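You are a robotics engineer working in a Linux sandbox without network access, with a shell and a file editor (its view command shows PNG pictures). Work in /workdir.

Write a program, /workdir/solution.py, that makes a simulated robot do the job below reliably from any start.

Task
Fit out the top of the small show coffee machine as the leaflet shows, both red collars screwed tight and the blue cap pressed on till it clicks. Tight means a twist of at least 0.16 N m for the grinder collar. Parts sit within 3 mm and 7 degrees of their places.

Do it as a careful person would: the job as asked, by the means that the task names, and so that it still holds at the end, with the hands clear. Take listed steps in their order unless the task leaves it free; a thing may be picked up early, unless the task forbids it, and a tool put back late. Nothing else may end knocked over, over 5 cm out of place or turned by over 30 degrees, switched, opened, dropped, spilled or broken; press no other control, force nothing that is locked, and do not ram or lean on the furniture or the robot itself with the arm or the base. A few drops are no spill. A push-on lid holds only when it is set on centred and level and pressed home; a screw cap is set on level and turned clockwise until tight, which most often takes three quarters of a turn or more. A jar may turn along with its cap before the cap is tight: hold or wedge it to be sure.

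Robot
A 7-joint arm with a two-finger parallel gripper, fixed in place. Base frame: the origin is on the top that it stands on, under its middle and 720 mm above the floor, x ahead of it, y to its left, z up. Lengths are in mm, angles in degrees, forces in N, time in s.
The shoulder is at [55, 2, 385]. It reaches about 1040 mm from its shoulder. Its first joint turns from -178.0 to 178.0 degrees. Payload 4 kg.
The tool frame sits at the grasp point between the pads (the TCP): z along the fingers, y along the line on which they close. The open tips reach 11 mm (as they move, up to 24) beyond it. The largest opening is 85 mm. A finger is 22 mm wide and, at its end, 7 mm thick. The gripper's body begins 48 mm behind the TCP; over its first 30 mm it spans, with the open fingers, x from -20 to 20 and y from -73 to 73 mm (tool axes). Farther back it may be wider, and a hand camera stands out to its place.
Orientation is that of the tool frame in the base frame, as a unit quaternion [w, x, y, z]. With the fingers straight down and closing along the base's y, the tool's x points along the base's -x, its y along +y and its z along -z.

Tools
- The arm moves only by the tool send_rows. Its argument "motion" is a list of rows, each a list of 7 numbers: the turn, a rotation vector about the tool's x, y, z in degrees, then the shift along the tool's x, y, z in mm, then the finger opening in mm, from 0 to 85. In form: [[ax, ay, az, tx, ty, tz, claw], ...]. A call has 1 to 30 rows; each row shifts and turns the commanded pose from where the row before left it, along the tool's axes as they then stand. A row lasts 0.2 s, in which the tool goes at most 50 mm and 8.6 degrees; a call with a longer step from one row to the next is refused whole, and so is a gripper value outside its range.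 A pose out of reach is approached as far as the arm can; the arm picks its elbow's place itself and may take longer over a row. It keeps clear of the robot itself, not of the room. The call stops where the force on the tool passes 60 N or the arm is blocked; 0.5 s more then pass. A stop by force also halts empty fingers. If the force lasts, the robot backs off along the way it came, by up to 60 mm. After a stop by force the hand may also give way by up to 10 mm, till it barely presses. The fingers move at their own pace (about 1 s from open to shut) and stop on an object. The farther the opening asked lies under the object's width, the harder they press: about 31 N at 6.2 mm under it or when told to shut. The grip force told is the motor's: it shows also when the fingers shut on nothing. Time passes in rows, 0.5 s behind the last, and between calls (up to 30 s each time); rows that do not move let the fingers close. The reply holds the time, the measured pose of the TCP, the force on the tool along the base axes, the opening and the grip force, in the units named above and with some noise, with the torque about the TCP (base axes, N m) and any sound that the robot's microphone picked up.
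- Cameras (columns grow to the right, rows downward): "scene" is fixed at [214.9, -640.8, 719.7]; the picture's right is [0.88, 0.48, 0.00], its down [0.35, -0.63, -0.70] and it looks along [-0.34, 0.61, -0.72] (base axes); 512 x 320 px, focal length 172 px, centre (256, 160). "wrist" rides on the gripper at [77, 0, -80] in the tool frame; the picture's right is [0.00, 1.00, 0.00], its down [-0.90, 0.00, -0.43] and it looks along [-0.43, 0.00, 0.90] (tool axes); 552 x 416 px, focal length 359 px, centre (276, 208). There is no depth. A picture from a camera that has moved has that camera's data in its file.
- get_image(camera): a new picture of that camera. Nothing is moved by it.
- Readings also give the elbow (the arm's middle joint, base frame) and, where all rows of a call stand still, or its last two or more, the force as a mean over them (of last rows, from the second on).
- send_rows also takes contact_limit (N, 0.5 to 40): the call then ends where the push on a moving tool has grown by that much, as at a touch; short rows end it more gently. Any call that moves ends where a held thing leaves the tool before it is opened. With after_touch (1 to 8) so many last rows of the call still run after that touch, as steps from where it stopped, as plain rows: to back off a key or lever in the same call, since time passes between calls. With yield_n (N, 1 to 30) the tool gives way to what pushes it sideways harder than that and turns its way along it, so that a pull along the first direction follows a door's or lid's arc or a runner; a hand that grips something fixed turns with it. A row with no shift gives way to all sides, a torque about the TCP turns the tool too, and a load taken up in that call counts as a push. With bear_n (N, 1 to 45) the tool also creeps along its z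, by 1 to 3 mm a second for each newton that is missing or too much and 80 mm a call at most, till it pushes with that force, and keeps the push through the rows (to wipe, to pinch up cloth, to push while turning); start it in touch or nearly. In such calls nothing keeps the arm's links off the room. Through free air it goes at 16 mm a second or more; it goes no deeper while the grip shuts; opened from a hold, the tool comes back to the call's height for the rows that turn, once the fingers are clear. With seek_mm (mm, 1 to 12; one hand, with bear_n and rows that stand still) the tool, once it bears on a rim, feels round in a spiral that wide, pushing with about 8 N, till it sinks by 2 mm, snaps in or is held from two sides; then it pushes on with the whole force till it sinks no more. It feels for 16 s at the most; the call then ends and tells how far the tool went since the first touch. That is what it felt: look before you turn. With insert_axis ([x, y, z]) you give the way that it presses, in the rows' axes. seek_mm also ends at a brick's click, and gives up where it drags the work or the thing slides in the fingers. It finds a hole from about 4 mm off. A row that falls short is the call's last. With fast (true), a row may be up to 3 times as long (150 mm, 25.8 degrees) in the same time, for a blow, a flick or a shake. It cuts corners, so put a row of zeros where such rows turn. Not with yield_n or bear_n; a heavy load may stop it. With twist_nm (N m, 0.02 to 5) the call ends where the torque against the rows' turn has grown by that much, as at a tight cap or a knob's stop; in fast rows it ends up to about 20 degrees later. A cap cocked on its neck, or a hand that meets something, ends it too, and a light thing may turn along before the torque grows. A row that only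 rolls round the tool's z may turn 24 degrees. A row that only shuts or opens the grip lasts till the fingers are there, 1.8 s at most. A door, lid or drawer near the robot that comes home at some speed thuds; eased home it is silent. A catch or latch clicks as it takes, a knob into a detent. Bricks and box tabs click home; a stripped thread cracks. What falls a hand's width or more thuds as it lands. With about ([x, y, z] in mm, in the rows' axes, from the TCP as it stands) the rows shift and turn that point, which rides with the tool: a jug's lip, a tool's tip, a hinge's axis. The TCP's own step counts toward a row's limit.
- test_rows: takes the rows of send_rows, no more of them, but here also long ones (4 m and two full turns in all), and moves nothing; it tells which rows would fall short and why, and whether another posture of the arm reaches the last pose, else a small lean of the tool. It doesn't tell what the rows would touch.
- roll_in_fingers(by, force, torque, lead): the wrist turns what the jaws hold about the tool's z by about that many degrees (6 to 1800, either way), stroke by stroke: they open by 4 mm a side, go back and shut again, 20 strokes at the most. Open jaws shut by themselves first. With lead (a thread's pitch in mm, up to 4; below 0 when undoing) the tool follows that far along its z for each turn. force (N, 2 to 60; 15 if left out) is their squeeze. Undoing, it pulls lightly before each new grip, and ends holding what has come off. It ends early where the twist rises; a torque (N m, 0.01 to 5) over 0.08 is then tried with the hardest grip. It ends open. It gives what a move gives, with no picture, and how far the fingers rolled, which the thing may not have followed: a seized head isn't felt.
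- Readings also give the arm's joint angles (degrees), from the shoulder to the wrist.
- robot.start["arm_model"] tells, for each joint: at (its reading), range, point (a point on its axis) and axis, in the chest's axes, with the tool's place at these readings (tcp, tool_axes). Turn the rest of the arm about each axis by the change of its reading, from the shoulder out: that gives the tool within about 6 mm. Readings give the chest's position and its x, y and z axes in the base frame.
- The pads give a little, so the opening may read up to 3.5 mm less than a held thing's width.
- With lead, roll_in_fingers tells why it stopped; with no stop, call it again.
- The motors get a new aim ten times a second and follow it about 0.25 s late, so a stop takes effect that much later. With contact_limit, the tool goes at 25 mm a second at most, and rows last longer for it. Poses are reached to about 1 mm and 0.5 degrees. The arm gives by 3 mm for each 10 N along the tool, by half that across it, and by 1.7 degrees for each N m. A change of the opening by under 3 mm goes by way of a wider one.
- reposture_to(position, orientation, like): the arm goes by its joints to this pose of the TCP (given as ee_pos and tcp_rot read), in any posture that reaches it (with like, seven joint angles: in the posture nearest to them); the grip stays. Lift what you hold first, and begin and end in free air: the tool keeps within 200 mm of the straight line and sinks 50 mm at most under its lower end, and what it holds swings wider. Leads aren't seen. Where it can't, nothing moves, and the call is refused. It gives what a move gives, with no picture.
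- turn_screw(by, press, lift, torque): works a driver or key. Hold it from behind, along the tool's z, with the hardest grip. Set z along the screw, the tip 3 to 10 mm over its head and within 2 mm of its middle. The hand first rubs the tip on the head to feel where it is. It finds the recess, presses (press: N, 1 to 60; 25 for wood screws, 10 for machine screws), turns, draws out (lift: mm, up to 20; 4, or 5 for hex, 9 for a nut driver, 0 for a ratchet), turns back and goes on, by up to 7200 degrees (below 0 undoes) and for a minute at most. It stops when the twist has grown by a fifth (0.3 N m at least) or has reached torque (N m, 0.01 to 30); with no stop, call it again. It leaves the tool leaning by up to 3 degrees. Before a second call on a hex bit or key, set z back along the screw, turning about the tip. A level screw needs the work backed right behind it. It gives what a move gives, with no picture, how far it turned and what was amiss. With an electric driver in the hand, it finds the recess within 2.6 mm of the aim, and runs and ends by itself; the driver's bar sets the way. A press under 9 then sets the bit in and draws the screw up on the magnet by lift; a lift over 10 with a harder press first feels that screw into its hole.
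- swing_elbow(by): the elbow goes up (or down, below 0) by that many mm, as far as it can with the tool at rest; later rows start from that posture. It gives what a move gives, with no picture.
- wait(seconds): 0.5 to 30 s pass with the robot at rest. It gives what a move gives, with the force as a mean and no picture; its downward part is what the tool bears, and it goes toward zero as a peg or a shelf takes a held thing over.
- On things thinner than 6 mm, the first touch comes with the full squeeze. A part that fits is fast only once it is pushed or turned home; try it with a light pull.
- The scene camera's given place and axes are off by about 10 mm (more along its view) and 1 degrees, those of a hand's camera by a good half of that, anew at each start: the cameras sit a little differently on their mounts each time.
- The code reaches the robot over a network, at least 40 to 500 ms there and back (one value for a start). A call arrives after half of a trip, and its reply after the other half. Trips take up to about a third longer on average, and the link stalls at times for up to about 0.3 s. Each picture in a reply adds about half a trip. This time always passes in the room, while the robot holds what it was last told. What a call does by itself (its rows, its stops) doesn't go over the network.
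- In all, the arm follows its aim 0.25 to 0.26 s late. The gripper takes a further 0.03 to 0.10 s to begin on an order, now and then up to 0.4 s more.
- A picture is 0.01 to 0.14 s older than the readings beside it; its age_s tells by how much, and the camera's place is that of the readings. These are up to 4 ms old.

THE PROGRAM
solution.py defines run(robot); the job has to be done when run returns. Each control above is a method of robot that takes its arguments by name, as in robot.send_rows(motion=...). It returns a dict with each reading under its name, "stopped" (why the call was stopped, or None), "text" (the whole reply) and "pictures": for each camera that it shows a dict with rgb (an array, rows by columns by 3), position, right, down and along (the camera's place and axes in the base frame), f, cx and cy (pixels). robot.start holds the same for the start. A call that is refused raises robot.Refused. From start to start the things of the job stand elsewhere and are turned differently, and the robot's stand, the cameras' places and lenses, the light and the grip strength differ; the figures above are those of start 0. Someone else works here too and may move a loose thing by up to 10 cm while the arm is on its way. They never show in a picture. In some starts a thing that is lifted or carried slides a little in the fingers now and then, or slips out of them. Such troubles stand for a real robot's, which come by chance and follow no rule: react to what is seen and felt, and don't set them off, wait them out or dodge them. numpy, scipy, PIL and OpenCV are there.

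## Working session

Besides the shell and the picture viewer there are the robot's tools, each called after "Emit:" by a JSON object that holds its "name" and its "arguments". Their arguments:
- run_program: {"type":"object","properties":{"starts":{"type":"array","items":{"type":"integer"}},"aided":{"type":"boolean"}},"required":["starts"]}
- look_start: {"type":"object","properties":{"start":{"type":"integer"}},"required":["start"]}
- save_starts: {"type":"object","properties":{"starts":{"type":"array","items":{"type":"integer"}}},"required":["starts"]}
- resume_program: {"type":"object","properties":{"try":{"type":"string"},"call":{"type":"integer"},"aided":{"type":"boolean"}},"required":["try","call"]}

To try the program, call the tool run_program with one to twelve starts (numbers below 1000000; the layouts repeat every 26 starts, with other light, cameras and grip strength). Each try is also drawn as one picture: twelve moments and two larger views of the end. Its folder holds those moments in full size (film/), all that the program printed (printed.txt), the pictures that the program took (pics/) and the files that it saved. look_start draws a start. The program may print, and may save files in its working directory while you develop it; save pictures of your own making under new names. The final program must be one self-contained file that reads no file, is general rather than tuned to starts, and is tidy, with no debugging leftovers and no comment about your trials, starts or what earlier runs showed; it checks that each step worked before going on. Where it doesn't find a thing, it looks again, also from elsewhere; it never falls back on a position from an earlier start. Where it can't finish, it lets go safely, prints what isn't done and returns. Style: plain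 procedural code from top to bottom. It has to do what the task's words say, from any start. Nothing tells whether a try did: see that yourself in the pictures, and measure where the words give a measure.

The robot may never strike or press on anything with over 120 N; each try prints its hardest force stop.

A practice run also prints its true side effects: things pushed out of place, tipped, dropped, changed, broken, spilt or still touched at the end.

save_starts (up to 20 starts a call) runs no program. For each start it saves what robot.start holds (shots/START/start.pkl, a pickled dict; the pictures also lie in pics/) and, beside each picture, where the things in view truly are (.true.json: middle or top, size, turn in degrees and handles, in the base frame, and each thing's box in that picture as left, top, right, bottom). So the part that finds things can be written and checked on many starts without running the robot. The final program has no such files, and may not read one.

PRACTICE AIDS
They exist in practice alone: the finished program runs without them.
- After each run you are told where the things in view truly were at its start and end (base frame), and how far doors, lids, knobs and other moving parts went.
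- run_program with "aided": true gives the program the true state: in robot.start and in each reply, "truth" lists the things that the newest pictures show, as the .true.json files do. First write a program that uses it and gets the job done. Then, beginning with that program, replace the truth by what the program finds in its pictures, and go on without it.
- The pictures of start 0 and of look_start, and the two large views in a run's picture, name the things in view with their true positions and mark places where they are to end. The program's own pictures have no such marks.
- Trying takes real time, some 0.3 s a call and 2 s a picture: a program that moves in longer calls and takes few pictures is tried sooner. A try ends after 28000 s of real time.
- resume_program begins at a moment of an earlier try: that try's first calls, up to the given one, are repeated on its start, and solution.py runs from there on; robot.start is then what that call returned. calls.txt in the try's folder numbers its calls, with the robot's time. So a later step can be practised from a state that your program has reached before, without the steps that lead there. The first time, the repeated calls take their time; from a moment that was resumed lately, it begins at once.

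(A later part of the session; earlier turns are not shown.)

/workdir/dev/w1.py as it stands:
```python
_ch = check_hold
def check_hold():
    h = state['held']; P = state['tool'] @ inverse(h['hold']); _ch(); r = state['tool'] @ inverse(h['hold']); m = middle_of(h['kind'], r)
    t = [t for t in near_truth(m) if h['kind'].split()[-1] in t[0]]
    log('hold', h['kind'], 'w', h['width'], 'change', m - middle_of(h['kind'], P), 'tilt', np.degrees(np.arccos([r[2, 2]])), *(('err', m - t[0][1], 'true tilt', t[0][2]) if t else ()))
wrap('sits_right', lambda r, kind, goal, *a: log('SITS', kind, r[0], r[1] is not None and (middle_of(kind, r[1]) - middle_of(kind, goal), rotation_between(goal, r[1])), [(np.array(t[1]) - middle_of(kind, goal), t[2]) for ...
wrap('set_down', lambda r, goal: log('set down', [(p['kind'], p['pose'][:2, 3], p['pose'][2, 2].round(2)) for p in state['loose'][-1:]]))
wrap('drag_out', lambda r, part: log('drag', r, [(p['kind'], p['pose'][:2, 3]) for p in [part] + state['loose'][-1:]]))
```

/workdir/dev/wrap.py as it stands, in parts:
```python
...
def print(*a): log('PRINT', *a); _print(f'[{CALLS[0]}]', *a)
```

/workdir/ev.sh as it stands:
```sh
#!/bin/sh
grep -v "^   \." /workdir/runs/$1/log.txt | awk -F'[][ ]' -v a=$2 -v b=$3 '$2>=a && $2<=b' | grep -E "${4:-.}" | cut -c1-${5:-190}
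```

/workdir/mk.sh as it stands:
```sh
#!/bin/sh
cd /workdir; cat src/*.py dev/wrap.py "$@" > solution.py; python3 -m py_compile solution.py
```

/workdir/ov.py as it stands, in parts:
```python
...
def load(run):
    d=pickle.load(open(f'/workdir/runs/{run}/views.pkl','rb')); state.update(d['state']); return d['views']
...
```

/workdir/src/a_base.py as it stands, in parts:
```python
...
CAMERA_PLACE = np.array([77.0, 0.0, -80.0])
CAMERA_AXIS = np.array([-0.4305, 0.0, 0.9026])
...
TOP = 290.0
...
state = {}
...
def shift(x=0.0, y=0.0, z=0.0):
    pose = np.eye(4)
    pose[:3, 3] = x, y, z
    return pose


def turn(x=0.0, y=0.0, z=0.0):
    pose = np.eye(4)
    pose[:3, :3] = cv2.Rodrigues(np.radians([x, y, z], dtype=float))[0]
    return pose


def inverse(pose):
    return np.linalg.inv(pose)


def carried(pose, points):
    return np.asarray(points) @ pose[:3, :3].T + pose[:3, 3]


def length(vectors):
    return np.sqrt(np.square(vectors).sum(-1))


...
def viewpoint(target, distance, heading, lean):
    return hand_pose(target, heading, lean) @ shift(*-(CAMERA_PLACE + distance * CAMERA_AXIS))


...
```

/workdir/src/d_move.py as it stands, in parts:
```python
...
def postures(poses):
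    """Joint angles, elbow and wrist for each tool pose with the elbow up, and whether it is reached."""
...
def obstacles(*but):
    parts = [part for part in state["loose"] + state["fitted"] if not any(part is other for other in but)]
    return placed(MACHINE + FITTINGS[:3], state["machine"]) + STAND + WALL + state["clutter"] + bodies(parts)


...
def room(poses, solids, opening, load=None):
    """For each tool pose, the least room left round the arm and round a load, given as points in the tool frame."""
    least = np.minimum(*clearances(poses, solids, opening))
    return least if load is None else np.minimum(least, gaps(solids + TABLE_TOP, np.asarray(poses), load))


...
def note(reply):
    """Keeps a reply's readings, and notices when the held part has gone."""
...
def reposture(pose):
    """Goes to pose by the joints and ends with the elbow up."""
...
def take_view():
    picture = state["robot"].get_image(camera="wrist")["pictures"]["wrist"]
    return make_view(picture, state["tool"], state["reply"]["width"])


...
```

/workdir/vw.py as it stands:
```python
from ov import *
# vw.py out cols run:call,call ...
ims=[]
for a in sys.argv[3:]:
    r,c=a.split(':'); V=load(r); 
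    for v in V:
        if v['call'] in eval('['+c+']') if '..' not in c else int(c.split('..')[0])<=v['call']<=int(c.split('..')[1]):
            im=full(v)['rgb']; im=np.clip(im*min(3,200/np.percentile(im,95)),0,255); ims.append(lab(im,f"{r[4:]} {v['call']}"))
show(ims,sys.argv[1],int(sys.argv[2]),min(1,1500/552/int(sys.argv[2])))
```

```bash
cd /workdir; ./ev.sh 025_start128 0 700 "survey|EXAM" 500 | cut -c1-420| head -24; echo; ./ev.sh 025_start129 0 100 "survey" 500;  ./ev.sh 025_start129 270 700 "." 200 | head -40
```

```text
[57 111s] EXAMINE [ 86.1 290.3   0. ] [('guard', array([ 87.2, 284.7,  16.8]), 123, 1.84)] [('empty bean hopper', [86.0, 290.0, 43.0], 0, -46.0)]
[71 144s] EXAMINE [326. -18.   0.] False [('finger guard', [347.0, -25.0, 28.0], 0, -28.0)]
[88 194s] EXAMINE [360. 314.   0.] False []
[102 235s] EXAMINE [ 576. -576.    0.] False []
[115 275s] EXAMINE [598. 848.   0.] False []
[153 366s] EXAMINE [326. -16.   0.] False [('finger guard', [347.0, -25.0, 28.0], 0, -28.0)]
[163 398s] EXAMINE [360. 312.   0.] False []
[178 443s] EXAMINE [ 576. -576.    0.] False []
[192 483s] EXAMINE [172. 376.   0.] False [('finger guard', [208.0, 390.0, 28.0], 0, -94.0)]
[210 529s] EXAMINE [287.5 211.6 290. ] False []
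[217 553s] EXAMINE [367.5 215.6 290. ] False []
[226 583s] EXAMINE [285.5  71.6 290. ] False []
[233 607s] EXAMINE [451.5 217.6 290. ] False []
[233 607s] survey [('orange lid', 180, 525, 1.55), ('collar', 372, 591, 1.73), ('collar', 250, -304, 1.71), ('cap', 373, -277, 1.71), ('black lid', 252, -436, 1.48), ('hopper', 296, -136, 1.72), ('pan', 471, -110, 1.54), ('rail', 462, 406, 2.06), ('burr', 450, -285, 1.46), ('burr', 335, 465, 1.4), ('guard', 209, 389, 1.54), ('guard', 80, 307, 1.84)] missing ['hopper'] clutter []
[511 1306s] EXAMINE [326. -18.   0.] False [('finger guard', [347.0, -25.0, 28.0], 0, -28.0)]
[524 1342s] EXAMINE [170. 378.   0.] False [('finger guard', [208.0, 390.0, 28.0], 0, -94.0)]
[562 1440s] EXAMINE [326. -16.   0.] False [('finger guard', [347.0, -25.0, 28.0], 0, -28.0)]
[574 1477s] EXAMINE [108. 288.   0.] False [('empty bean hopper', [86.0, 290.0, 43.0], 0, -46.0)]
[582 1501s] EXAMINE [172. 376.   0.] False [('finger guard', [208.0, 390.0, 28.0], 0, -94.0)]
[598 1542s] EXAMINE [287.5 213.6 290. ] False [('ring burr', [238.0, 222.0, 302.0], 0, 178.0), ('grinder collar', [237.0, 222.0, 312.0], 0, -175.0)]
[609 1573s] EXAMINE [285.5  71.6 290. ] False [('grinder collar', [237.0, 78.0, 312.0], 0, 138.0), ('ring burr', [236.0, 78.0, 302.0], 0, 77.0)]
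[622 1609s] EXAMINE [261.5  -0.4 290. ] False []
[630 1634s] EXAMINE [397.5  21.6 290. ] False []
[630 1634s] survey [('orange lid', 180, 525, 1.55), ('black lid', 252, -436, 1.48), ('hopper', 296, -136, 1.72), ('guard', 209, 389, 1.54), ('guard', 80, 307, 1.84)] missing ['hopper'] clutter []

[47 70s] survey [('orange lid', 155, 468, 1.55), ('collar', 249, -347, 1.71), ('collar', 341, 424, 1.71), ('cap', 427, -518, 1.78), ('black lid', 255, -503, 1.44), ('hopper', 367, 267, 1.63), ('hopper', 313, -194, 1.63), ('pan', 452, -226, 1.45), ('burr', 487, -399, 1.41), ('burr', 528, 392, 1.32), ('guard', 405, -431, 1.56), ('guard', 325, 566, 1.48), ('rail', 474, 401, 2.05)] missing [] clutter []
[272 646s] SITS rail True (array([-0.2,  0.5, -0.6]), array([2. , 0.5, 0.2])) [(array([ 0.6, -0.2, -0. ]), 0)]
[275 652s] place True 1.69 hopper [ 312.9 -193.5   43. ] [('empty bean hopper', [313.0, -194.0, 43.0], 0, 108.0)]
[275 652s] plan hopper ([-0.0, -0.0, -1.0], 'lean', 0, 24, array([40., 35.]))
[279 658s] place True 1.66 hopper [ 313.1 -193.7   43. ] [('empty bean hopper', [313.0, -194.0, 43.0], 0, 108.0)]
[281 661s] place True 1.64 hopper [ 313.1 -193.7   43. ] [('empty bean hopper', [313.0, -194.0, 43.0], 0, 108.0)]
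[284 664s] place True 1.64 hopper [ 313.1 -193.5   43. ] [('empty bean hopper', [313.0, -194.0, 43.0], 0, 108.0)]
[288 671s] !! ['stopped in row 1: the held thing left the tool; the commanded pose is now the measured one']
[288 672s] PRINT house hopper: the hopper slipped out of the fingers
[308 711s] EXAMINE [  83.1 -197.     0. ] False [('empty bean hopper', [121.0, -209.0, 43.0], 180, 57.0)]
[312 726s] EXAMINE [109.1 -57.    0. ] False []
[350 816s] EXAMINE [ 140. -250.    0.] False [('empty bean hopper', [121.0, -209.0, 43.0], 180, 57.0)]
[360 850s] EXAMINE [142. 170.   0.] False []
[369 874s] EXAMINE [292. 560.   0.] False [('finger guard', [325.0, 565.0, 28.0], 0, -134.0)]
[410 975s] EXAMINE [ 124. -344.    0.] False []
[414 992s] EXAMINE [ 106. -144.    0.] False []
[426 1025s] EXAMINE [ 32. 170.   0.] False []
[436 1051s] EXAMINE [292. 560.   0.] False [('finger guard', [325.0, 565.0, 28.0], 0, -134.0)]
[455 1101s] EXAMINE [286.4 114.2 290. ] False [('ring burr', [238.0, 122.0, 302.0], 0, -157.0), ('grinder collar', [237.0, 122.0, 312.0], 0, -22.0)]
[465 1131s] EXAMINE [286.4 -27.8 290. ] False [('grinder collar', [237.0, -22.0, 312.0], 0, 29.0), ('ring burr', [236.0, -22.0, 302.0], 0, 26.0)]
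[471 1152s] EXAMINE [474.4 -99.8 290. ] False []
[479 1175s] EXAMINE [396.4 -77.8 290. ] False []
[479 1175s] survey [('orange lid', 155, 468, 1.55), ('black lid', 255, -503, 1.44), ('hopper', 367, 267, 1.63), ('guard', 405, -431, 1.56), ('guard', 325, 566, 1.48)] missing ['hopper'] clutter []
[483 1192s] place True 1.68 hopper [367.4 266.9  43. ] [('empty bean hopper', [368.0, 266.0, 43.0], 0, -157.0)]
[483 1192s] plan hopper ([0.0, -0.0, -1.0], 'lean', 0, 24, array([40., 35.]))
[488 1200s] place True 1.72 hopper [367.4 266.7  43. ] [('empty bean hopper', [368.0, 266.0, 43.0], 0, -157.0)]
[490 1203s] place True 1.63 hopper [367.1 266.4  43. ] [('empty bean hopper', [368.0, 266.0, 43.0], 0, -157.0)]
[493 1206s] place True 1.62 hopper [367.1 266.3  43. ] [('empty bean hopper', [368.0, 266.0, 43.0], 0, -157.0)]
[499 1218s] hold hopper w 1.9 change [-0.2  1.7 -0.9] tilt [0.5] err [-0.5  0.3 -0.4] true tilt 0
[505 1228s] SITS hopper True (array([-0. , -0.4,  0.2]), array([ 0.2, -0.1,  0. ])) [(array([ 0.6, -1.2, -0. ]), 0)]
[541 1296s] EXAMINE [142. 170.   0.] False []
[555 1336s] EXAMINE [ 138. -250.    0.] False [('empty bean hopper', [121.0, -209.0, 43.0], 180, 57.0)]
[570 1380s] EXAMINE [292. 560.   0.] False [('finger guard', [325.0, 565.0, 28.0], 0, -134.0)]
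[608 1472s] EXAMINE [ 106. -144.    0.] False []
[617 1497s] EXAMINE [ 124. -348.    0.] False []
[627 1526s] EXAMINE [ 134. -252.    0.] False [('empty bean hopper', [121.0, -209.0, 43.0], 180, 57.0)]
[638 1560s] EXAMINE [ 32. 170.   0.] False []
[658 1609s] EXAMINE [286.4 114.2 290. ] False [('ring burr', [238.0, 122.0, 302.0], 0, -157.0), ('grinder collar', [237.0, 122.0, 312.0], 0, -22.0)]
[665 1631s] EXAMINE [474.4 -99.8 290. ] False []
[677 1667s] EXAMINE [264.4   6.2 290. ] False [('grinder collar', [237.0, -22.0, 312.0], 0, 29.0), ('ring burr', [236.0, -22.0, 302.0], 0, 26.0)]
[689 1700s] EXAMINE [282.4 -99.8 290. ] False []
```

```bash
cd /workdir; cat lg.sh; ./lg.sh 025_start117 363 380 | cut -c1-210; echo; ./lg.sh 025_start117 490 500| cut -c1-210; echo;  ./lg.sh 025_start123 278 288| cut -c1-210
```

```text
#!/bin/sh
# lg.sh run from to
awk -v a=$2 -v b=$3 '{n=$1; gsub(/[^0-9]/,"",n); if(n!="")c=n+0; if(c>=a&&c<=b)print}' /workdir/runs/$1/log.txt | sed -E "s/ q\[[^]]*\]/${4:+&}/; s/ +/ /g; s/\{'contact_limit': ([0-9]+)\}/c\1/" | cut -c1-${W:-200}
[363 977s] hold hopper w 33.5 change [-0.2 -0.2 -0.5] tilt [53.1] err [-0.3 -0.4 0.7] true tilt 53
 .364 986s make_reachable/set_aside/set_down/lower/move send5 c6 p[121.3 475.5 39.8] F[ 0.2 -0.2 -0.6] tz-0.03 w33.5 
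 .365 990s make_reachable/set_aside/set_down/lower/move send11 c6 p[121.8 475.1 27.5] F[-0.6 0. 0.8] tz-0.01 w33.5 stopped in row 11: the force on the tool changed by as much as was asked; the command
 .366 991s chable/set_aside/set_down/release/set_fingers send1 p[121.7 475.2 27.6] F[-0.4 -0.3 -0.5] tz0.03 w47.3 
 .367 993s ake_reachable/set_aside/set_down/release/move send4 p[139.8 474. 44.5] F[-0.4 0.5 -0.5] tz-0.04 w47.3 
 .368 995s set_aside/set_down/release/rise/move send6 p[139.4 476.3 94.8] F[ 0.7 0.5 -0.2] tz-0.02 w47.3 
 .369 998s set_down/examine/look_twice/look_at/travel send11 p[112.6 453.4 98.2] F[ 0.7 -0.3 -0.3] tz0.0 w85.4 
 .370 1001s set_down/examine/look_twice/look_at/travel send10 p[108.1 444.6 137.3] F[-0.1 -1.2 0.7] tz0.0 w85.4 
 .371 1003s n/examine/look_twice/look_at/travel/reposture repo0 p[109.4 445.4 138.3] F[ 0.4 0.3 -0.7] tz0.02 w85.4 
 .372 1007s set_down/examine/look_twice/look_at/travel send10 p[110. 439.7 215.3] F[ 0.1 -0.4 -0.1] tz0.01 w85.4 
 .373 1010s n/examine/look_twice/look_at/travel/reposture repo0 p[110.1 441.4 214.8] F[-0.2 0.4 -0.1] tz-0.01 w85.4 
 .375 1013s set_down/examine/look_twice/look_at/travel send9 p[ 95.5 504.6 215.5] F[-0.7 0.2 0.5] tz-0.01 w85.4 
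[376 1013s] EXAMINE [114. 474.5 0. ] [('hopper', array([ 78.8, 472.9, 39.1]), 53, 1.43)] [('empty bean hopper', [79.0, 472.0, 38.0], 53, -15.0)]
[376 1013s] set down [('hopper', array([113. , 476.5]), np.float64(0.6))]
 .377 1027s fit/put_on/pick/sight/look_at/travel send6 p[ 84.4 471. 273.4] F[ 0.1 -0.2 0.7] tz-0.01 w85.4 
 .378 1028s fit/put_on/pick/sight/look_at/travel send5 p[ 84.4 471.1 273.5] F[ 0.8 -0.1 -0.5] tz0.01 w85.4 stopped in row 2: the arm was blocked (arm near the robot's body); the commanded pose is now 
[378 1027s] !! ["stopped in row 2: the arm was blocked (arm near the robot's body); the commanded pose is now the measured one"]
[378 1028s] PRINT decaf hopper: the arm was stopped on its way (stopped in row 2: the arm was blocked (arm near the robot's body); the commanded pose is now the measured one)
 .379 1030s persist/back_off/move send5 c10 p[ 83.4 466.8 295. ] F[0. 0.4 0.7] tz0.02 w85.4 stopped in row 4: the arm was blocked (arm near the robot's body); the commanded pose is now the measured on
 .380 1033s fit/put_on/pick/sight/look_at/travel send5 p[ 78.6 441.2 334. ] F[-0.6 0.3 -0.5] tz0.02 w85.4 

 .490 1315s chable/set_aside/set_down/release/set_fingers send1 p[119.6 464.6 28. ] F[-0.7 -0.5 -0.7] tz-0.03 w48.2 
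 .491 1317s ake_reachable/set_aside/set_down/release/move send4 p[137.2 470.3 45.6] F[ 0.3 -0.7 -0.4] tz0.02 w48.2 
 .492 1319s set_aside/set_down/release/rise/move send6 p[136.8 470.7 95.5] F[ 0.4 -0.6 0.3] tz0.0 w48.2 
 .493 1322s set_down/examine/look_twice/look_at/travel send11 p[112.1 445. 93.9] F[ 0.6 -0.4 -0.4] tz0.01 w84.4 
 .494 1326s set_down/examine/look_twice/look_at/travel send11 p[107.2 434.1 135.4] F[-0.4 -0.3 -0.3] tz-0.01 w84.4 
 .495 1328s n/examine/look_twice/look_at/travel/reposture repo0 p[108.4 435. 136.4] F[-0.2 0.3 0.4] tz-0.01 w84.4 
 .496 1332s set_down/examine/look_twice/look_at/travel send10 p[109.9 426.1 214.6] F[-1.2 0. -0.6] tz-0.01 w84.4 
 .498 1335s set_down/examine/look_twice/look_at/travel send9 p[ 91.8 489.8 214.5] F[-0.5 -0.8 -0.9] tz0.01 w84.4 
[498 1332s] PRINT !! ['the forearm leant on something, up to 28 N']
[499 1335s] EXAMINE [112.8 460.3 0. ] [('hopper', array([ 76.6, 448.8, 39.2]), 53, 1.41)] [('empty bean hopper', [77.0, 449.0, 39.0], 53, -90.0)]
[499 1335s] set down [('hopper', array([109.8, 458.6]), np.float64(0.6))]
 .500 1348s fit/put_on/pick/sight/look_at/travel send6 p[ 81.9 452. 273. ] F[ 1.2 0.6 -0.2] tz0.0 w84.4 

 .278 745s persist/fit/put_on/pick/move send1 c8 p[ 301.1 -263.9 119.7] F[-0.7 -0.3 -0.2] tz-0.02 w23.4 
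 .279 747s persist/fit/put_on/pick/move send7 c8 p[ 301. -264.4 91.6] F[ 0.4 0.3 -0.4] tz0.01 w23.4 
[280 747s] place True 1.62 hopper [ 337.5 -220.9 43. ] [('empty bean hopper', [338.0, -221.0, 43.0], 0, -14.0)]
 .281 750s persist/fit/put_on/pick/set_fingers send1 p[ 301. -264.5 91.8] F[ 0.8 -0.7 -1.1] tz0.0 w2.2 
 .282 752s persist/fit/put_on/pick/move send10 p[ 300.9 -265.2 182.8] F[-0.8 -0.2 -1.1] tz0.02 w2.2 
 .283 755s fit/put_on/seat/bring_over/go_to/travel send10 p[ 295. -225.4 444.1] F[ 0.2 0. -1.2] tz0.0 w2.2 
 .284 758s fit/put_on/seat/bring_over/go_to/travel send9 p[ 253.9 -117.4 456.6] F[-0.8 -0.2 -1.2] tz-0.02 w2.2 stopped in row 8: the arm was blocked (arm near the robot's body); the commanded pose is 
[284 755s] !! ["stopped in row 8: the arm was blocked (arm near the robot's body); the commanded pose is now the measured one"]
[284 758s] PRINT house hopper: the arm was stopped on its way (stopped in row 8: the arm was blocked (arm near the robot's body); the commanded pose is now the measured one)
 .285 760s persist/back_off/move send4 c10 p[ 254.5 -118.2 496.7] F[-0.5 -0.3 -0.7] tz0.0 w2.2 
 .286 763s persist/set_down/bring_over/go_to/travel send9 p[ 262.7 -237.7 368.2] F[ 1.1 -0.5 -1.2] tz0.0 w2.2 
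 .287 766s persist/set_down/bring_over/go_to/travel send8 p[ 254.7 -282.4 151.1] F[-0.2 -0.2 -1.4] tz0.03 w2.2 
[288 766s] hold hopper w 2.2 change [-0.6 -0.7 -0.5] tilt [0.5] err [-0. 0.3 -0.3] true tilt 0
```

```bash
cd /workdir; f(){ grep "^   \." runs/$1/log.txt | awk -v a=$2 -v b=$3 '{n=substr($1,2)+0; if(n>=a&&n<=b)print}' | sed -E 's/^ +(\.[0-9]+) [0-9]+s [^ ]+ ([a-z0-9]+) .*p(\[[^]]*\]).*q(\[[^]]*\]).*/\1 \2 \3 \4/; s/ +/ /g'; }; f 025_start117 366 380; echo; f 025_start117 491 500; echo; f 025_start123 282 286; grep -n "leant" runs/025_start117/printed.txt; sed -n 493,499p runs/025_start117/calls.txt | cut -c1-200; grep -c "near the robot's body" runs/0[12]*/log.txt | grep -v ":0"; grep -c "leant" runs/0[12]*/log.txt | grep -v ":0"
```

```text
.366 send1 [121.7 475.2 27.6] [ 57 72 -5 78 -36 63 154]
.367 send4 [139.8 474. 44.5] [ 55 71 -5 77 -35 66 154]
.368 send6 [139.4 476.3 94.8] [ 56 65 -4 78 -35 69 151]
.369 send11 [112.6 453.4 98.2] [ 71 50 7 101 -44 46 119]
.370 send10 [108.1 444.6 137.3] [ 87 38 16 117 -54 28 91]
.371 repo0 [109.4 445.4 138.3] [ 74 38 -1 116 -33 21 72]
.372 send10 [110. 439.7 215.3] [ 85 23 3 129 -27 3 27]
.373 repo0 [110.1 441.4 214.8] [ 83 23 0 129 -9 3 9]
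.375 send9 [ 95.5 504.6 215.5] [ 78 36 -10 94 4 46 36]
.377 send6 [ 84.4 471. 273.4] [ 83 21 -4 110 1 34 17]
.378 send5 [ 84.4 471.1 273.5] [ 82 21 -5 110 1 34 17]
.379 send5 [ 83.4 466.8 295. ] [ 82 19 -5 108 1 38 17]
.380 send5 [ 78.6 441.2 334. ] [ 80 8 -8 118 2 28 -2]

.491 send4 [137.2 470.3 45.6] [ 61 74 -3 64 -26 79 149]
.492 send6 [136.8 470.7 95.5] [ 60 69 -4 66 -26 81 147]
.493 send11 [112.1 445. 93.9] [ 75 52 9 95 -35 52 116]
.494 send11 [107.2 434.1 135.4] [ 90 38 19 116 -48 29 86]
.495 repo0 [108.4 435. 136.4] [ 77 37 0 116 -26 22 67]
.496 send10 [109.9 426.1 214.6] [ 84 22 1 131 -22 2 22]
.498 send9 [ 91.8 489.8 214.5] [81 34 -4 97 -1 45 40]
.500 send6 [ 81.9 452. 273. ] [ 81 19 -6 113 1 32 16]

.282 send10 [ 300.9 -265.2 182.8] [-46 27 2 121 -2 32 10]
.283 send10 [ 295. -225.4 444.1] [-42 2 2 97 0 81 8]
.284 send9 [ 253.9 -117.4 456.6] [-30 -12 1 107 0 84 6]
.285 send4 [ 254.5 -118.2 496.7] [-30 -12 1 100 0 92 6]
.286 send9 [ 262.7 -237.7 368.2] [-38 3 12 110 -1 66 2]
2:[498] !! ['the forearm leant on something, up to 28 N']
493 1322.3 s send_rows
494 1325.5 s send_rows
495 1327.7 s reposture_to
496 1331.5 s send_rows
497 1331.9 s get_image
498 1335.2 s send_rows
499 1335.7 s get_image
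runs/020_start50/log.txt:4
runs/025_start117/log.txt:4
runs/025_start123/log.txt:3
runs/011_start0/log.txt:4
runs/018_start10/log.txt:2
runs/018_start6/log.txt:2
runs/018_start8/log.txt:4
runs/018_start9/log.txt:4
runs/025_start117/log.txt:1
```

```bash
cd /workdir; grep "^   \..*near the robot's body" runs/0[12]*/log.txt | sed -E 's/log.txt: +(\.[0-9]+) [0-9]+s ([^ ]+) ([a-z0-9]+) .*p(\[[^]]*\]).*q(\[[^]]*\]).*(row [0-9]+).*/\1 \3 \4 \5 \6/; s/ +/ /g'; python3 - <<'E'
import pickle,glob
d=pickle.load(open(sorted(glob.glob('shots/*/start.pkl'))[0],'rb')); print(d.keys()); print(d['arm_model'])
E
```

```text
runs/020_start50/.476 send8 [ 254.9 -109.3 335.2] [-37 -8 -13 128 5 58 -39] row 8
runs/020_start50/.477 send5 [ 255.2 -107.4 357.4] [-32 -10 -9 125 5 63 -39] row 4
runs/025_start117/.378 send5 [ 84.4 471.1 273.5] [ 82 21 -5 110 1 34 17] row 2
runs/025_start117/.379 send5 [ 83.4 466.8 295. ] [ 82 19 -5 108 1 38 17] row 4
runs/025_start123/.284 send9 [ 253.9 -117.4 456.6] [-30 -12 1 107 0 84 6] row 8
dict_keys(['stopped', 'text', 'time_s', 'ee_pos', 'tcp_rot', 'ft_force', 'wrist_torque', 'width', 'grip_force', 'joint angles', 'elbow', 'chest position', 'chest axes', 'pictures', 'arm_model'])
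{'at': [-114.08, -27.69, -71.43, 86.75, -26.72, 101.39, -140.79], 'range': [[-175.0, 175.0], [-126.0, 126.0], [-175.0, 175.0], [2.0, 145.0], [-175.0, 175.0], [-117.0, 117.0], [-175.0, 175.0]], 'point': [[60.0, 0.0, -128.3], [55.1, 2.2, 0.0], [89.2, 94.0, 186.3], [133.1, 187.3, 369.8], [295.5, 62.3, 408.2], [376.1, -3.1, 429.2], [376.3, -3.0, 261.7]], 'axis': [[0.0, 0.0, 1.0], [0.913, -0.408, 0.0], [-0.1896, -0.4242, -0.8855], [0.6332, 0.6365, -0.4404], [-0.76, 0.6191, -0.1978], [0.6316, 0.7753, 0.0003], [-0.0004, 0.0, 1.0]], 'slides': [False, False, False, False, False, False, False], 'tcp': [376.3, -3.0, 119.7], 'tool_axes': [[-1.0, -0.0007, -0.0004], [-0.0007, 1.0, 0.0], [0.0004, 0.0, -1.0]]}
```

View /workdir/runs/025_start117/film.png

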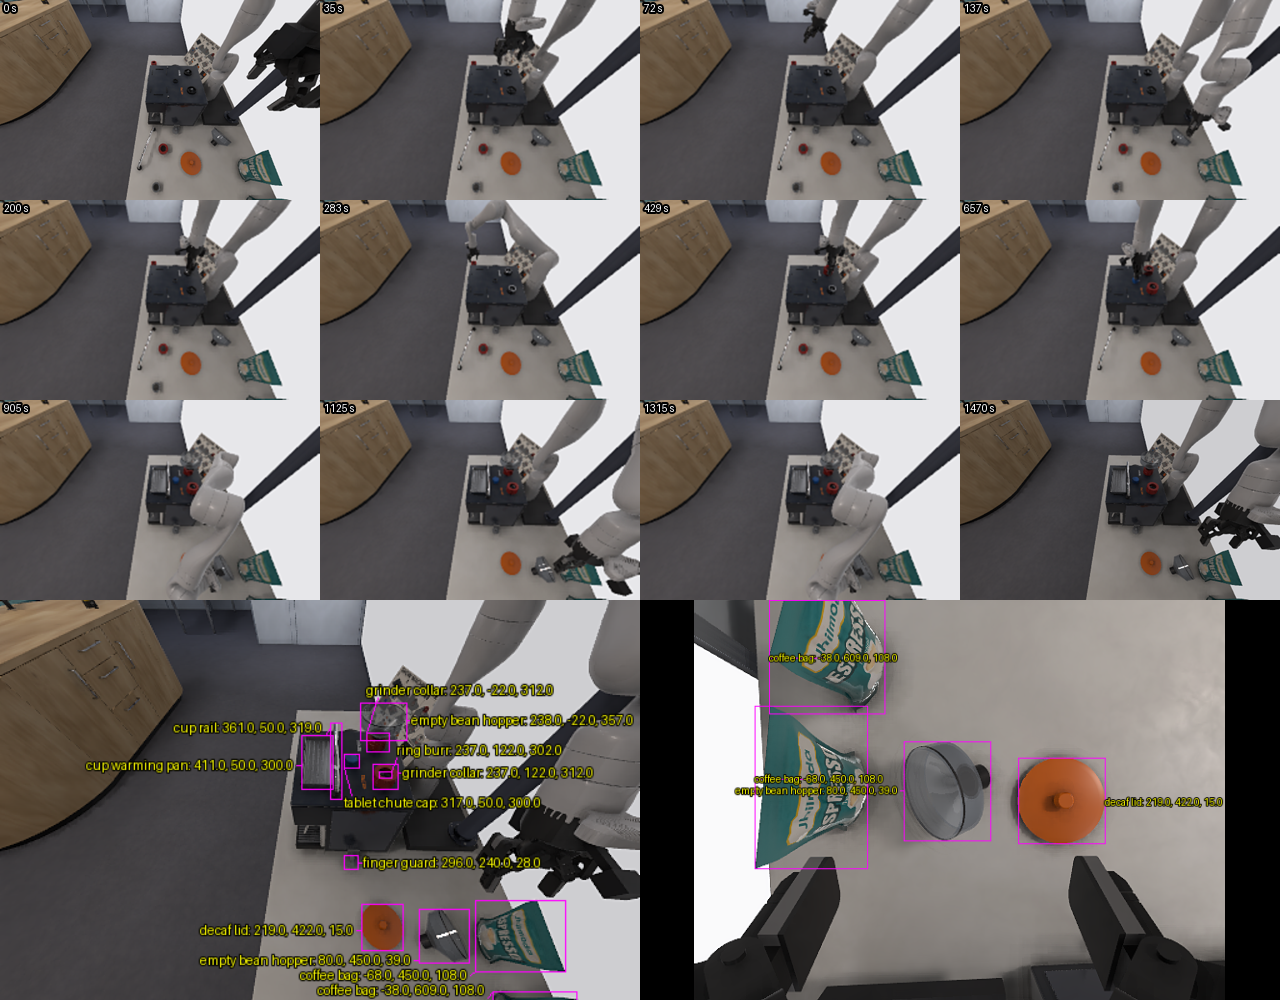

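```bash
cd /workdir; cat > dev/x8.py <<'E'
def _run(robot):
    state.clear()
    state.update(robot=robot, claw=85, sounds="", mount_error=np.eye(4), held=None, loose=[], fitted=[], clutter=[], machine=shift(327,50))
    note(robot.start)
    reposture(viewpoint((300, 30, TOP), 400, 0, 10))
    for tgt,far,h,l in (((-56,170,800),480,180,80),((-56,170,800),480,225,85),((-56,170,900),450,250,95),((-56,170,600),480,225,65)):
        p=viewpoint(tgt,far,h,l); x,y,z,w=Rotation.from_matrix(p[:3,:3]).as_quat().tolist()
        try:
            note(robot.reposture_to(position=p[:3,3].tolist(),orientation=[w,x,y,z],like=postures([p])[0][0].tolist())); take_view(); print(state['reply']['joint angles'],p[:3,3])
        except robot.Refused as e: print(e)
E
./mk.sh dev/w1.py dev/x8.py
```

```text
(no output)
```

Emit:
{"name": "run_program", "arguments": {"starts": [117,123], "aided": true}}

```text
start 117: the program ran to its end; ended at 9 s after 5 calls; force stops 0; side effects: none; picture: runs/026_start117/film.png
truly, at the start (base frame, mm): cup rail middle [476.0, 340.0, 29.0], turned 73.0 degrees; ring burr middle [413.0, 536.0, 12.0], turned -47.0 degrees; empty bean hopper middle [39.0, 295.0, 38.0], turned 18.0 degrees; finger guard middle [296.0, 240.0, 28.0], turned 17.0 degrees; decaf lid middle [219.0, 422.0, 15.0], turned 168.0 degrees; grinder collar middle [485.0, -510.0, 16.0], turned -137.0 degrees; grinder collar middle [378.0, 354.0, 16.0], turned -7.0 degrees
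truly, at the end (base frame, mm): cup warming pan middle [489.0, -216.0, 10.0], turned 90.0 degrees; cup rail middle [476.0, 340.0, 29.0], turned 73.0 degrees; ring burr middle [371.0, -196.0, 12.0], turned -125.0 degrees; empty bean hopper middle [234.0, -240.0, 43.0], turned -94.0 degrees; finger guard middle [362.0, -305.0, 28.0], turned 29.0 degrees; house lid middle [252.0, -448.0, 15.0], turned 36.0 degrees; ring burr middle [413.0, 536.0, 12.0], turned -47.0 degrees; empty bean hopper middle [39.0, 295.0, 38.0], turned 18.0 degrees; finger guard middle [296.0, 240.0, 28.0], turned 17.0 degrees; decaf lid middle [219.0, 422.0, 15.0], turned 168.0 degrees; tablet chute cap middle [421.0, -400.0, 10.0], turned -30.0 degrees; grinder collar middle [485.0, -510.0, 16.0], turned -137.0 degrees; grinder collar middle [378.0, 354.0, 16.0], turned -7.0 degrees
[1] it found no way there; nothing moved
[1] it found no way there; nothing moved
[1] it found no way there; nothing moved
[1] it found no way there; nothing moved

start 123: the program ran to its end; ended at 10 s after 5 calls; force stops 0; side effects: none; picture: runs/026_start123/film.png
truly, at the start (base frame, mm): cup warming pan middle [489.0, -216.0, 10.0], turned 89.0 degrees; cup rail middle [495.0, 410.0, 29.0], turned -90.0 degrees; ring burr middle [523.0, -427.0, 12.0], turned 119.0 degrees; empty bean hopper middle [338.0, -221.0, 43.0], turned -14.0 degrees; finger guard middle [339.0, -518.0, 28.0], turned -114.0 degrees; house lid middle [255.0, -400.0, 15.0], turned 90.0 degrees; ring burr middle [418.0, 311.0, 12.0], turned 146.0 degrees; empty bean hopper middle [234.0, 333.0, 43.0], turned 176.0 degrees; finger guard middle [436.0, 585.0, 28.0], turned -22.0 degrees; decaf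 lid middle [147.0, 530.0, 15.0], turned -134.0 degrees; tablet chute cap middle [492.0, -507.0, 10.0], turned -173.0 degrees; grinder collar middle [431.0, -407.0, 16.0], turned 163.0 degrees; grinder collar middle [367.0, 395.0, 16.0], turned 152.0 degrees
truly, at the end (base frame, mm): cup warming pan middle [489.0, -216.0, 10.0], turned 89.0 degrees; cup rail middle [495.0, 410.0, 29.0], turned -90.0 degrees; ring burr middle [523.0, -427.0, 12.0], turned 119.0 degrees; empty bean hopper middle [338.0, -221.0, 43.0], turned -14.0 degrees; finger guard middle [339.0, -518.0, 28.0], turned -114.0 degrees; house lid middle [255.0, -400.0, 15.0], turned 90.0 degrees; ring burr middle [418.0, 311.0, 12.0], turned 146.0 degrees; empty bean hopper middle [234.0, 333.0, 43.0], turned 176.0 degrees; finger guard middle [436.0, 585.0, 28.0], turned -22.0 degrees; decaf lid middle [147.0, 530.0, 15.0], turned -134.0 degrees; tablet chute cap middle [492.0, -507.0, 10.0], turned -173.0 degrees; grinder collar middle [431.0, -407.0, 16.0], turned 163.0 degrees; grinder collar middle [367.0, 395.0, 16.0], turned 152.0 degrees
[1] it found no way there; nothing moved
[1] it found no way there; nothing moved
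[1] it found no way there; nothing moved
[1] it found no way there; nothing moved
```

```bash
cd /workdir; cat > dev/x8.py <<'E'
def _run(robot):
    state.clear()
    state.update(robot=robot, claw=85, sounds="", mount_error=np.eye(4), held=None, loose=[], fitted=[], clutter=[], machine=shift(327,50))
    note(robot.start)
    reposture(viewpoint((300, 30, TOP), 400, 0, 10))
    rng=np.random.default_rng(0); P=[]
    for _ in range(30000):
        p=viewpoint((-30,150,800),rng.uniform(400,700),rng.uniform(0,360),rng.uniform(70,160)); c=p@shift(*CAMERA_PLACE); p=c@turn(*CAMERA_AXIS*rng.uniform(-180,180))@inverse(c)@p; P.append(p)
    P=np.array(P); P=P[postures(P)[3]]; P=P[room(P,obstacles(),85)>30]; P=P[(P[:,2,3]>480)&(postures(P)[2][:,2]>480)]; print(len(P)); n=0
    for p in P[:40]:
        x,y,z,w=Rotation.from_matrix(p[:3,:3]).as_quat().tolist()
        try:
            note(robot.reposture_to(position=p[:3,3].tolist(),orientation=[w,x,y,z],like=postures([p])[0][0].tolist())); take_view(); print(state['reply']['joint angles'],p[:3,3]); n+=1
        except robot.Refused as e: pass
        if n==6: break
E
./mk.sh dev/w1.py dev/x8.py
```

```text
(no output)
```

Emit:
{"name": "run_program", "arguments": {"starts": [117], "aided": true}}

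```text
start 117: the program ran to its end; ended at 7 s after 1 calls; force stops 0; side effects: none; picture: runs/027_start117/film.png
truly, at the start (base frame, mm): cup rail middle [476.0, 340.0, 29.0], turned 73.0 degrees; ring burr middle [413.0, 536.0, 12.0], turned -47.0 degrees; empty bean hopper middle [39.0, 295.0, 38.0], turned 18.0 degrees; finger guard middle [296.0, 240.0, 28.0], turned 17.0 degrees; decaf lid middle [219.0, 422.0, 15.0], turned 168.0 degrees; grinder collar middle [485.0, -510.0, 16.0], turned -137.0 degrees; grinder collar middle [378.0, 354.0, 16.0], turned -7.0 degrees
truly, at the end (base frame, mm): cup warming pan middle [489.0, -216.0, 10.0], turned 90.0 degrees; cup rail middle [476.0, 340.0, 29.0], turned 73.0 degrees; ring burr middle [371.0, -196.0, 12.0], turned -125.0 degrees; empty bean hopper middle [234.0, -240.0, 43.0], turned -94.0 degrees; finger guard middle [362.0, -305.0, 28.0], turned 29.0 degrees; house lid middle [252.0, -448.0, 15.0], turned 36.0 degrees; ring burr middle [413.0, 536.0, 12.0], turned -47.0 degrees; empty bean hopper middle [39.0, 295.0, 38.0], turned 18.0 degrees; finger guard middle [296.0, 240.0, 28.0], turned 17.0 degrees; decaf lid middle [219.0, 422.0, 15.0], turned 168.0 degrees; tablet chute cap middle [421.0, -400.0, 10.0], turned -30.0 degrees; grinder collar middle [485.0, -510.0, 16.0], turned -137.0 degrees; grinder collar middle [378.0, 354.0, 16.0], turned -7.0 degrees
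[1] 0
```

```bash
cd /workdir; cat > dev/x8.py <<'E'
def fk(q,m):
    T=np.eye(4)
    for a,b,p,ax in zip(q,m['at'],m['point'],m['axis']): T=T@shift(*p)@turn(*np.array(ax)*(a-b))@shift(*-np.array(p))
    t=shift(*m['tcp']); t[:3,:3]=np.array(m['tool_axes']).T
    return shift(z=385)@T@t
def _run(robot):
    state.clear()
    state.update(robot=robot, claw=85, sounds="", mount_error=np.eye(4), held=None, loose=[], fitted=[], clutter=[], machine=shift(327,50))
    note(robot.start); m=robot.start['arm_model']
    reposture(viewpoint((300, 30, TOP), 400, 0, 10))
    for q in ([-30,30,0,30,0,90,0],[-40,35,0,10,-40,95,0],[-40,35,0,10,-80,100,0],[-35,35,0,10,-120,105,0],[-30,30,0,10,-150,110,0],[-30,30,0,10,-150,110,90],[0,30,0,10,-160,110,0],[30,30,0,10,-170,110,0],[30,30,0,10,-170,110,-90]):
        p=fk(q,m); x,y,z,w=Rotation.from_matrix(p[:3,:3]).as_quat().tolist()
        try:
            note(robot.reposture_to(position=p[:3,3].tolist(),orientation=[w,x,y,z],like=q)); take_view(); print(state['reply']['joint angles'],p[:3,3])
        except robot.Refused as e: print(e)
E
./mk.sh dev/w1.py dev/x8.py
```

```text
(no output)
```

Emit:
{"name": "run_program", "arguments": {"starts": [117], "aided": true}}

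```text
start 117: the program ran to its end; ended at 47 s after 19 calls; force stops 0; side effects: none; picture: runs/028_start117/film.png
truly, at the start (base frame, mm): cup rail middle [476.0, 340.0, 29.0], turned 73.0 degrees; ring burr middle [413.0, 536.0, 12.0], turned -47.0 degrees; empty bean hopper middle [39.0, 295.0, 38.0], turned 18.0 degrees; finger guard middle [296.0, 240.0, 28.0], turned 17.0 degrees; decaf lid middle [219.0, 422.0, 15.0], turned 168.0 degrees; grinder collar middle [485.0, -510.0, 16.0], turned -137.0 degrees; grinder collar middle [378.0, 354.0, 16.0], turned -7.0 degrees
truly, at the end (base frame, mm): cup rail middle [476.0, 340.0, 29.0], turned 73.0 degrees; ring burr middle [413.0, 536.0, 12.0], turned -47.0 degrees; empty bean hopper middle [39.0, 295.0, 38.0], turned 18.0 degrees; finger guard middle [296.0, 240.0, 28.0], turned 17.0 degrees; decaf lid middle [219.0, 422.0, 15.0], turned 168.0 degrees; grinder collar middle [485.0, -510.0, 16.0], turned -137.0 degrees; grinder collar middle [378.0, 354.0, 16.0], turned -7.0 degrees
[3] [-29.0, 30.1, 2.7, 29.7, -1.7, 90.3, 0.6] [ 612.7 -317.5  638.6]
[5] [-40.2, 35.3, -3.3, 9.2, -36.6, 95.2, -0.6] [ 656.6 -240.2  766.1]
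[7] [-40.4, 36.3, -5.9, 7.2, -74.7, 100.0, -1.6] [608.2 -66.7 876.8]
[9] [-35.8, 35.2, -7.7, 9.9, -113.0, 104.3, 0.6] [ 455.6   40.1 1001.3]
[11] [-30.7, 30.5, -5.2, 9.0, -145.2, 109.3, 0.2] [ 264.1   50.9 1071.2]
[13] [-30.6, 30.8, -5.6, 8.3, -144.9, 109.1, 89.8] [ 264.1   50.9 1071.1]
[15] [-1.4, 30.8, -11.7, 8.7, -149.1, 109.1, 0.8] [ 194.9  100.1 1084.9]
[17] [28.9, 30.9, -10.6, 8.4, -160.1, 109.2, 0.8] [ 142.6  106.7 1093.3]
[19] [28.6, 30.0, -10.4, 10.6, -160.5, 110.2, -89.1] [ 142.6  106.8 1093.3]
```

```bash
cd /workdir; python3 vw.py pics/a.png 3 028_start117:9..19
```

```text
(no output)
```

View /workdir/pics/a.png

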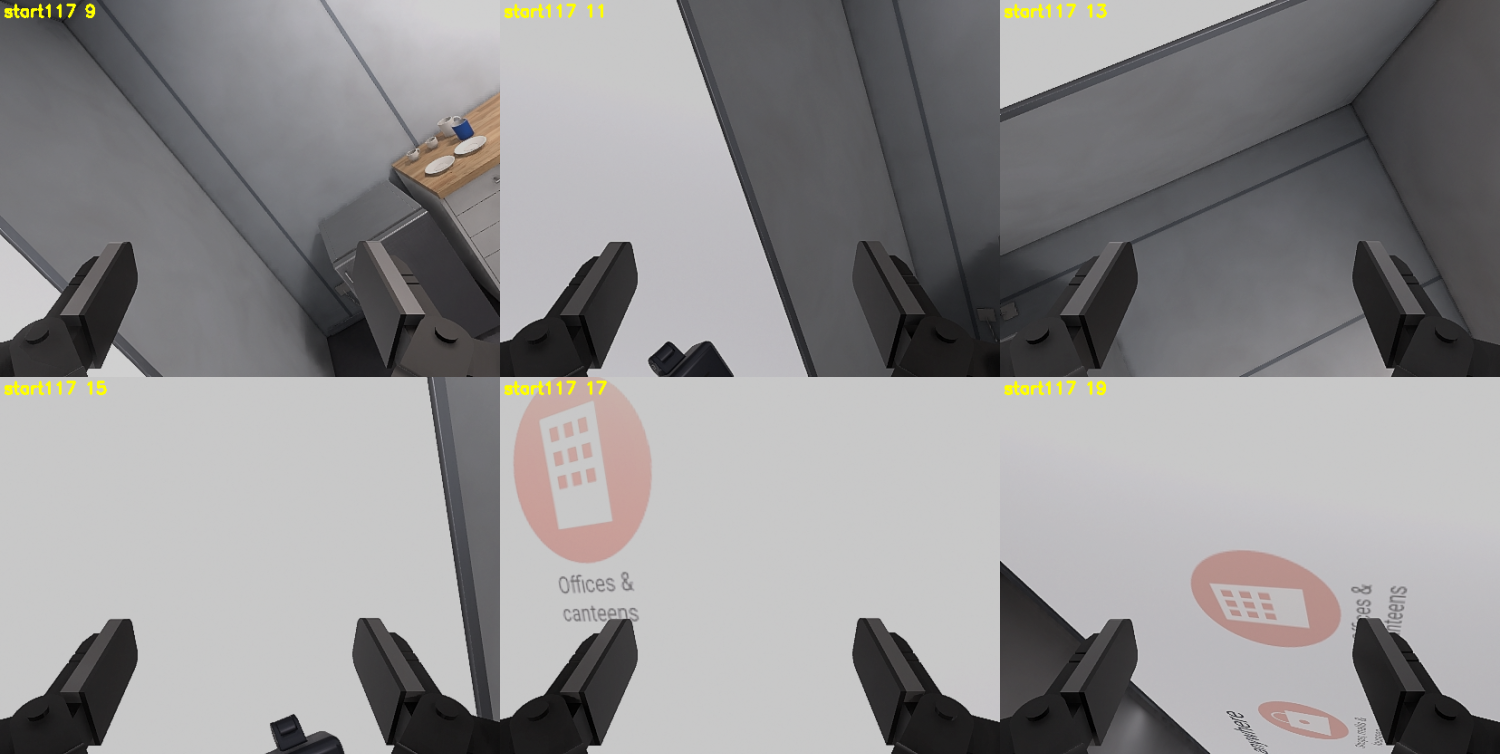

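```bash
cd /workdir; python3 - <<'E'
s=open('dev/x8.py').read()
a=s.index('    for q in (['); b=s.index('        p=fk(q,m); x')
s=s[:a]+'''    rng=np.random.default_rng(1); Q=[]
    for _ in range(400):
        q=np.array([rng.uniform(-60,60),rng.uniform(25,60),rng.uniform(-170,170),rng.uniform(10,50),rng.uniform(-170,170),rng.uniform(80,112),rng.uniform(-170,170)])
        def f(x):
            p=fk(np.r_[q[:4],x],m); d=carried(inverse(p),[-40,160,850])-CAMERA_PLACE; return d/length(d)-[-.25,0,.968]
        r=least_squares(f,q[4:],bounds=([-170,0,-170],[170,113,170]),max_nfev=15); q[4:]=r.x; p=fk(q,m)
        if r.cost<1e-3 and p[2,3]>600 and p[0,3]>150: Q.append(q.tolist())
        if len(Q)==6: break
    for q in [[-40,35,0,10,-40,95,0]]+Q:
'''+s[b:]
open('dev/x8.py','w').write(s)
E
./mk.sh dev/w1.py dev/x8.py
```

```text
(no output)
```

Emit:
{"name": "run_program", "arguments": {"starts": [117], "aided": true}}

```text
start 117: the program ran to its end; ended at 13 s after 6 calls; force stops 0; side effects: none; picture: runs/029_start117/film.png
truly, at the start (base frame, mm): cup rail middle [476.0, 340.0, 29.0], turned 73.0 degrees; ring burr middle [413.0, 536.0, 12.0], turned -47.0 degrees; empty bean hopper middle [39.0, 295.0, 38.0], turned 18.0 degrees; finger guard middle [296.0, 240.0, 28.0], turned 17.0 degrees; decaf lid middle [219.0, 422.0, 15.0], turned 168.0 degrees; grinder collar middle [485.0, -510.0, 16.0], turned -137.0 degrees; grinder collar middle [378.0, 354.0, 16.0], turned -7.0 degrees
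truly, at the end (base frame, mm): cup warming pan middle [489.0, -216.0, 10.0], turned 90.0 degrees; cup rail middle [476.0, 340.0, 29.0], turned 73.0 degrees; ring burr middle [371.0, -196.0, 12.0], turned -125.0 degrees; empty bean hopper middle [234.0, -240.0, 43.0], turned -94.0 degrees; finger guard middle [362.0, -305.0, 28.0], turned 29.0 degrees; house lid middle [252.0, -448.0, 15.0], turned 36.0 degrees; ring burr middle [413.0, 536.0, 12.0], turned -47.0 degrees; empty bean hopper middle [39.0, 295.0, 38.0], turned 18.0 degrees; finger guard middle [296.0, 240.0, 28.0], turned 17.0 degrees; decaf lid middle [219.0, 422.0, 15.0], turned 168.0 degrees; tablet chute cap middle [421.0, -400.0, 10.0], turned -30.0 degrees; grinder collar middle [485.0, -510.0, 16.0], turned -137.0 degrees; grinder collar middle [378.0, 354.0, 16.0], turned -7.0 degrees
[1] it found no way there; nothing moved
[1] it found no way there; nothing moved
[1] it found no way there; nothing moved
[1] it found no way there; nothing moved
[1] it found no way there; nothing moved
```

```bash
cd /workdir; python3 vw.py pics/a.png 2 029_start117:4..29
```

```text
Traceback (most recent call last):
  File "/workdir/vw.py", line 9, in <module>
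    show(ims,sys.argv[1],int(sys.argv[2]),min(1,1500/552/int(sys.argv[2])))
    ~~~~^^^^^^^^^^^^^^^^^^^^^^^^^^^^^^^^^^^^^^^^^^^^^^^^^^^^^^^^^^^^^^^^^^^
  File "/workdir/ov.py", line 20, in show
    ims=[cv2.resize(np.uint8(i),None,fx=scale,fy=scale,interpolation=cv2.INTER_AREA) for i in ims]; ims+=[0*ims[0]]*(-len(ims)%cols)
                                                                                                            ~~~^^^
IndexError: list index out of range
```

View /workdir/pics/a.png

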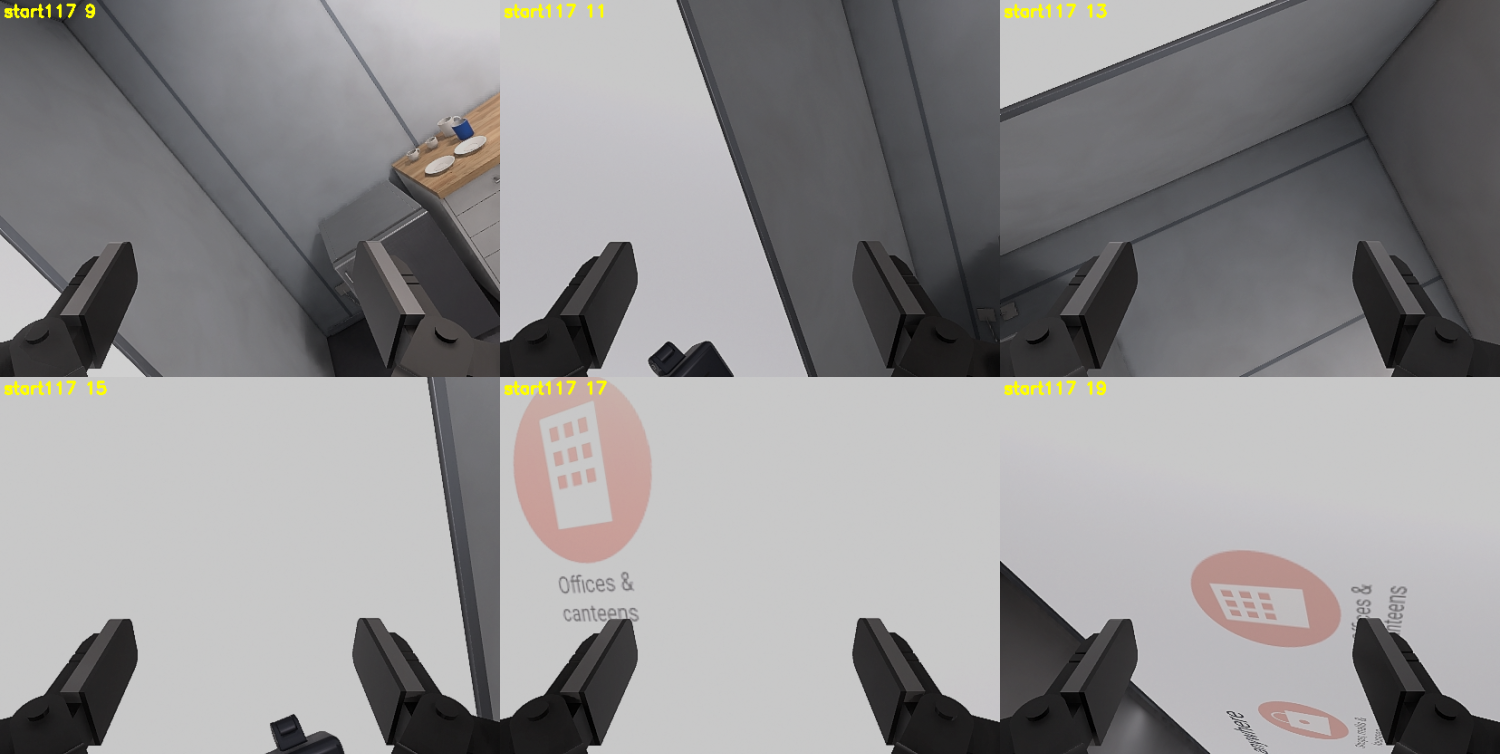

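```bash
cd /workdir; python3 - <<'E'
s=open('dev/x8.py').read()
a=s.index('    rng=np'); 
s=s[:a]+'''    Q=[]
    for q in ([-50,35,-60,30,-90,105,0],[-25,40,-110,35,-60,105,0],[10,45,-150,40,-20,105,0],[50,45,-160,40,-40,105,0]):
        q=np.array(q,float)
        def f(x):
            p=fk(np.r_[q[:4],x],m); d=carried(inverse(p),[-40,160,850])-CAMERA_PLACE; return np.r_[d/length(d)-[-.3,0,.954],1e-4*(x-q[4:])]
        r=least_squares(f,q[4:],bounds=([-170,0,-170],[170,113,170]),max_nfev=25); q[4:]=r.x; Q.append(q); print(q,r.cost)
    for q1 in Q:
      for q in np.linspace(state['reply']['joint angles'],q1,5)[1:]:
        p=fk(q,m); x,y,z,w=Rotation.from_matrix(p[:3,:3]).as_quat().tolist()
        try: note(robot.reposture_to(position=p[:3,3].tolist(),orientation=[w,x,y,z],like=q.tolist()))
        except robot.Refused as e: print(e)
      take_view()
'''
open('dev/x8.py','w').write(s)
E
./mk.sh dev/w1.py dev/x8.py
```

```text
(no output)
```

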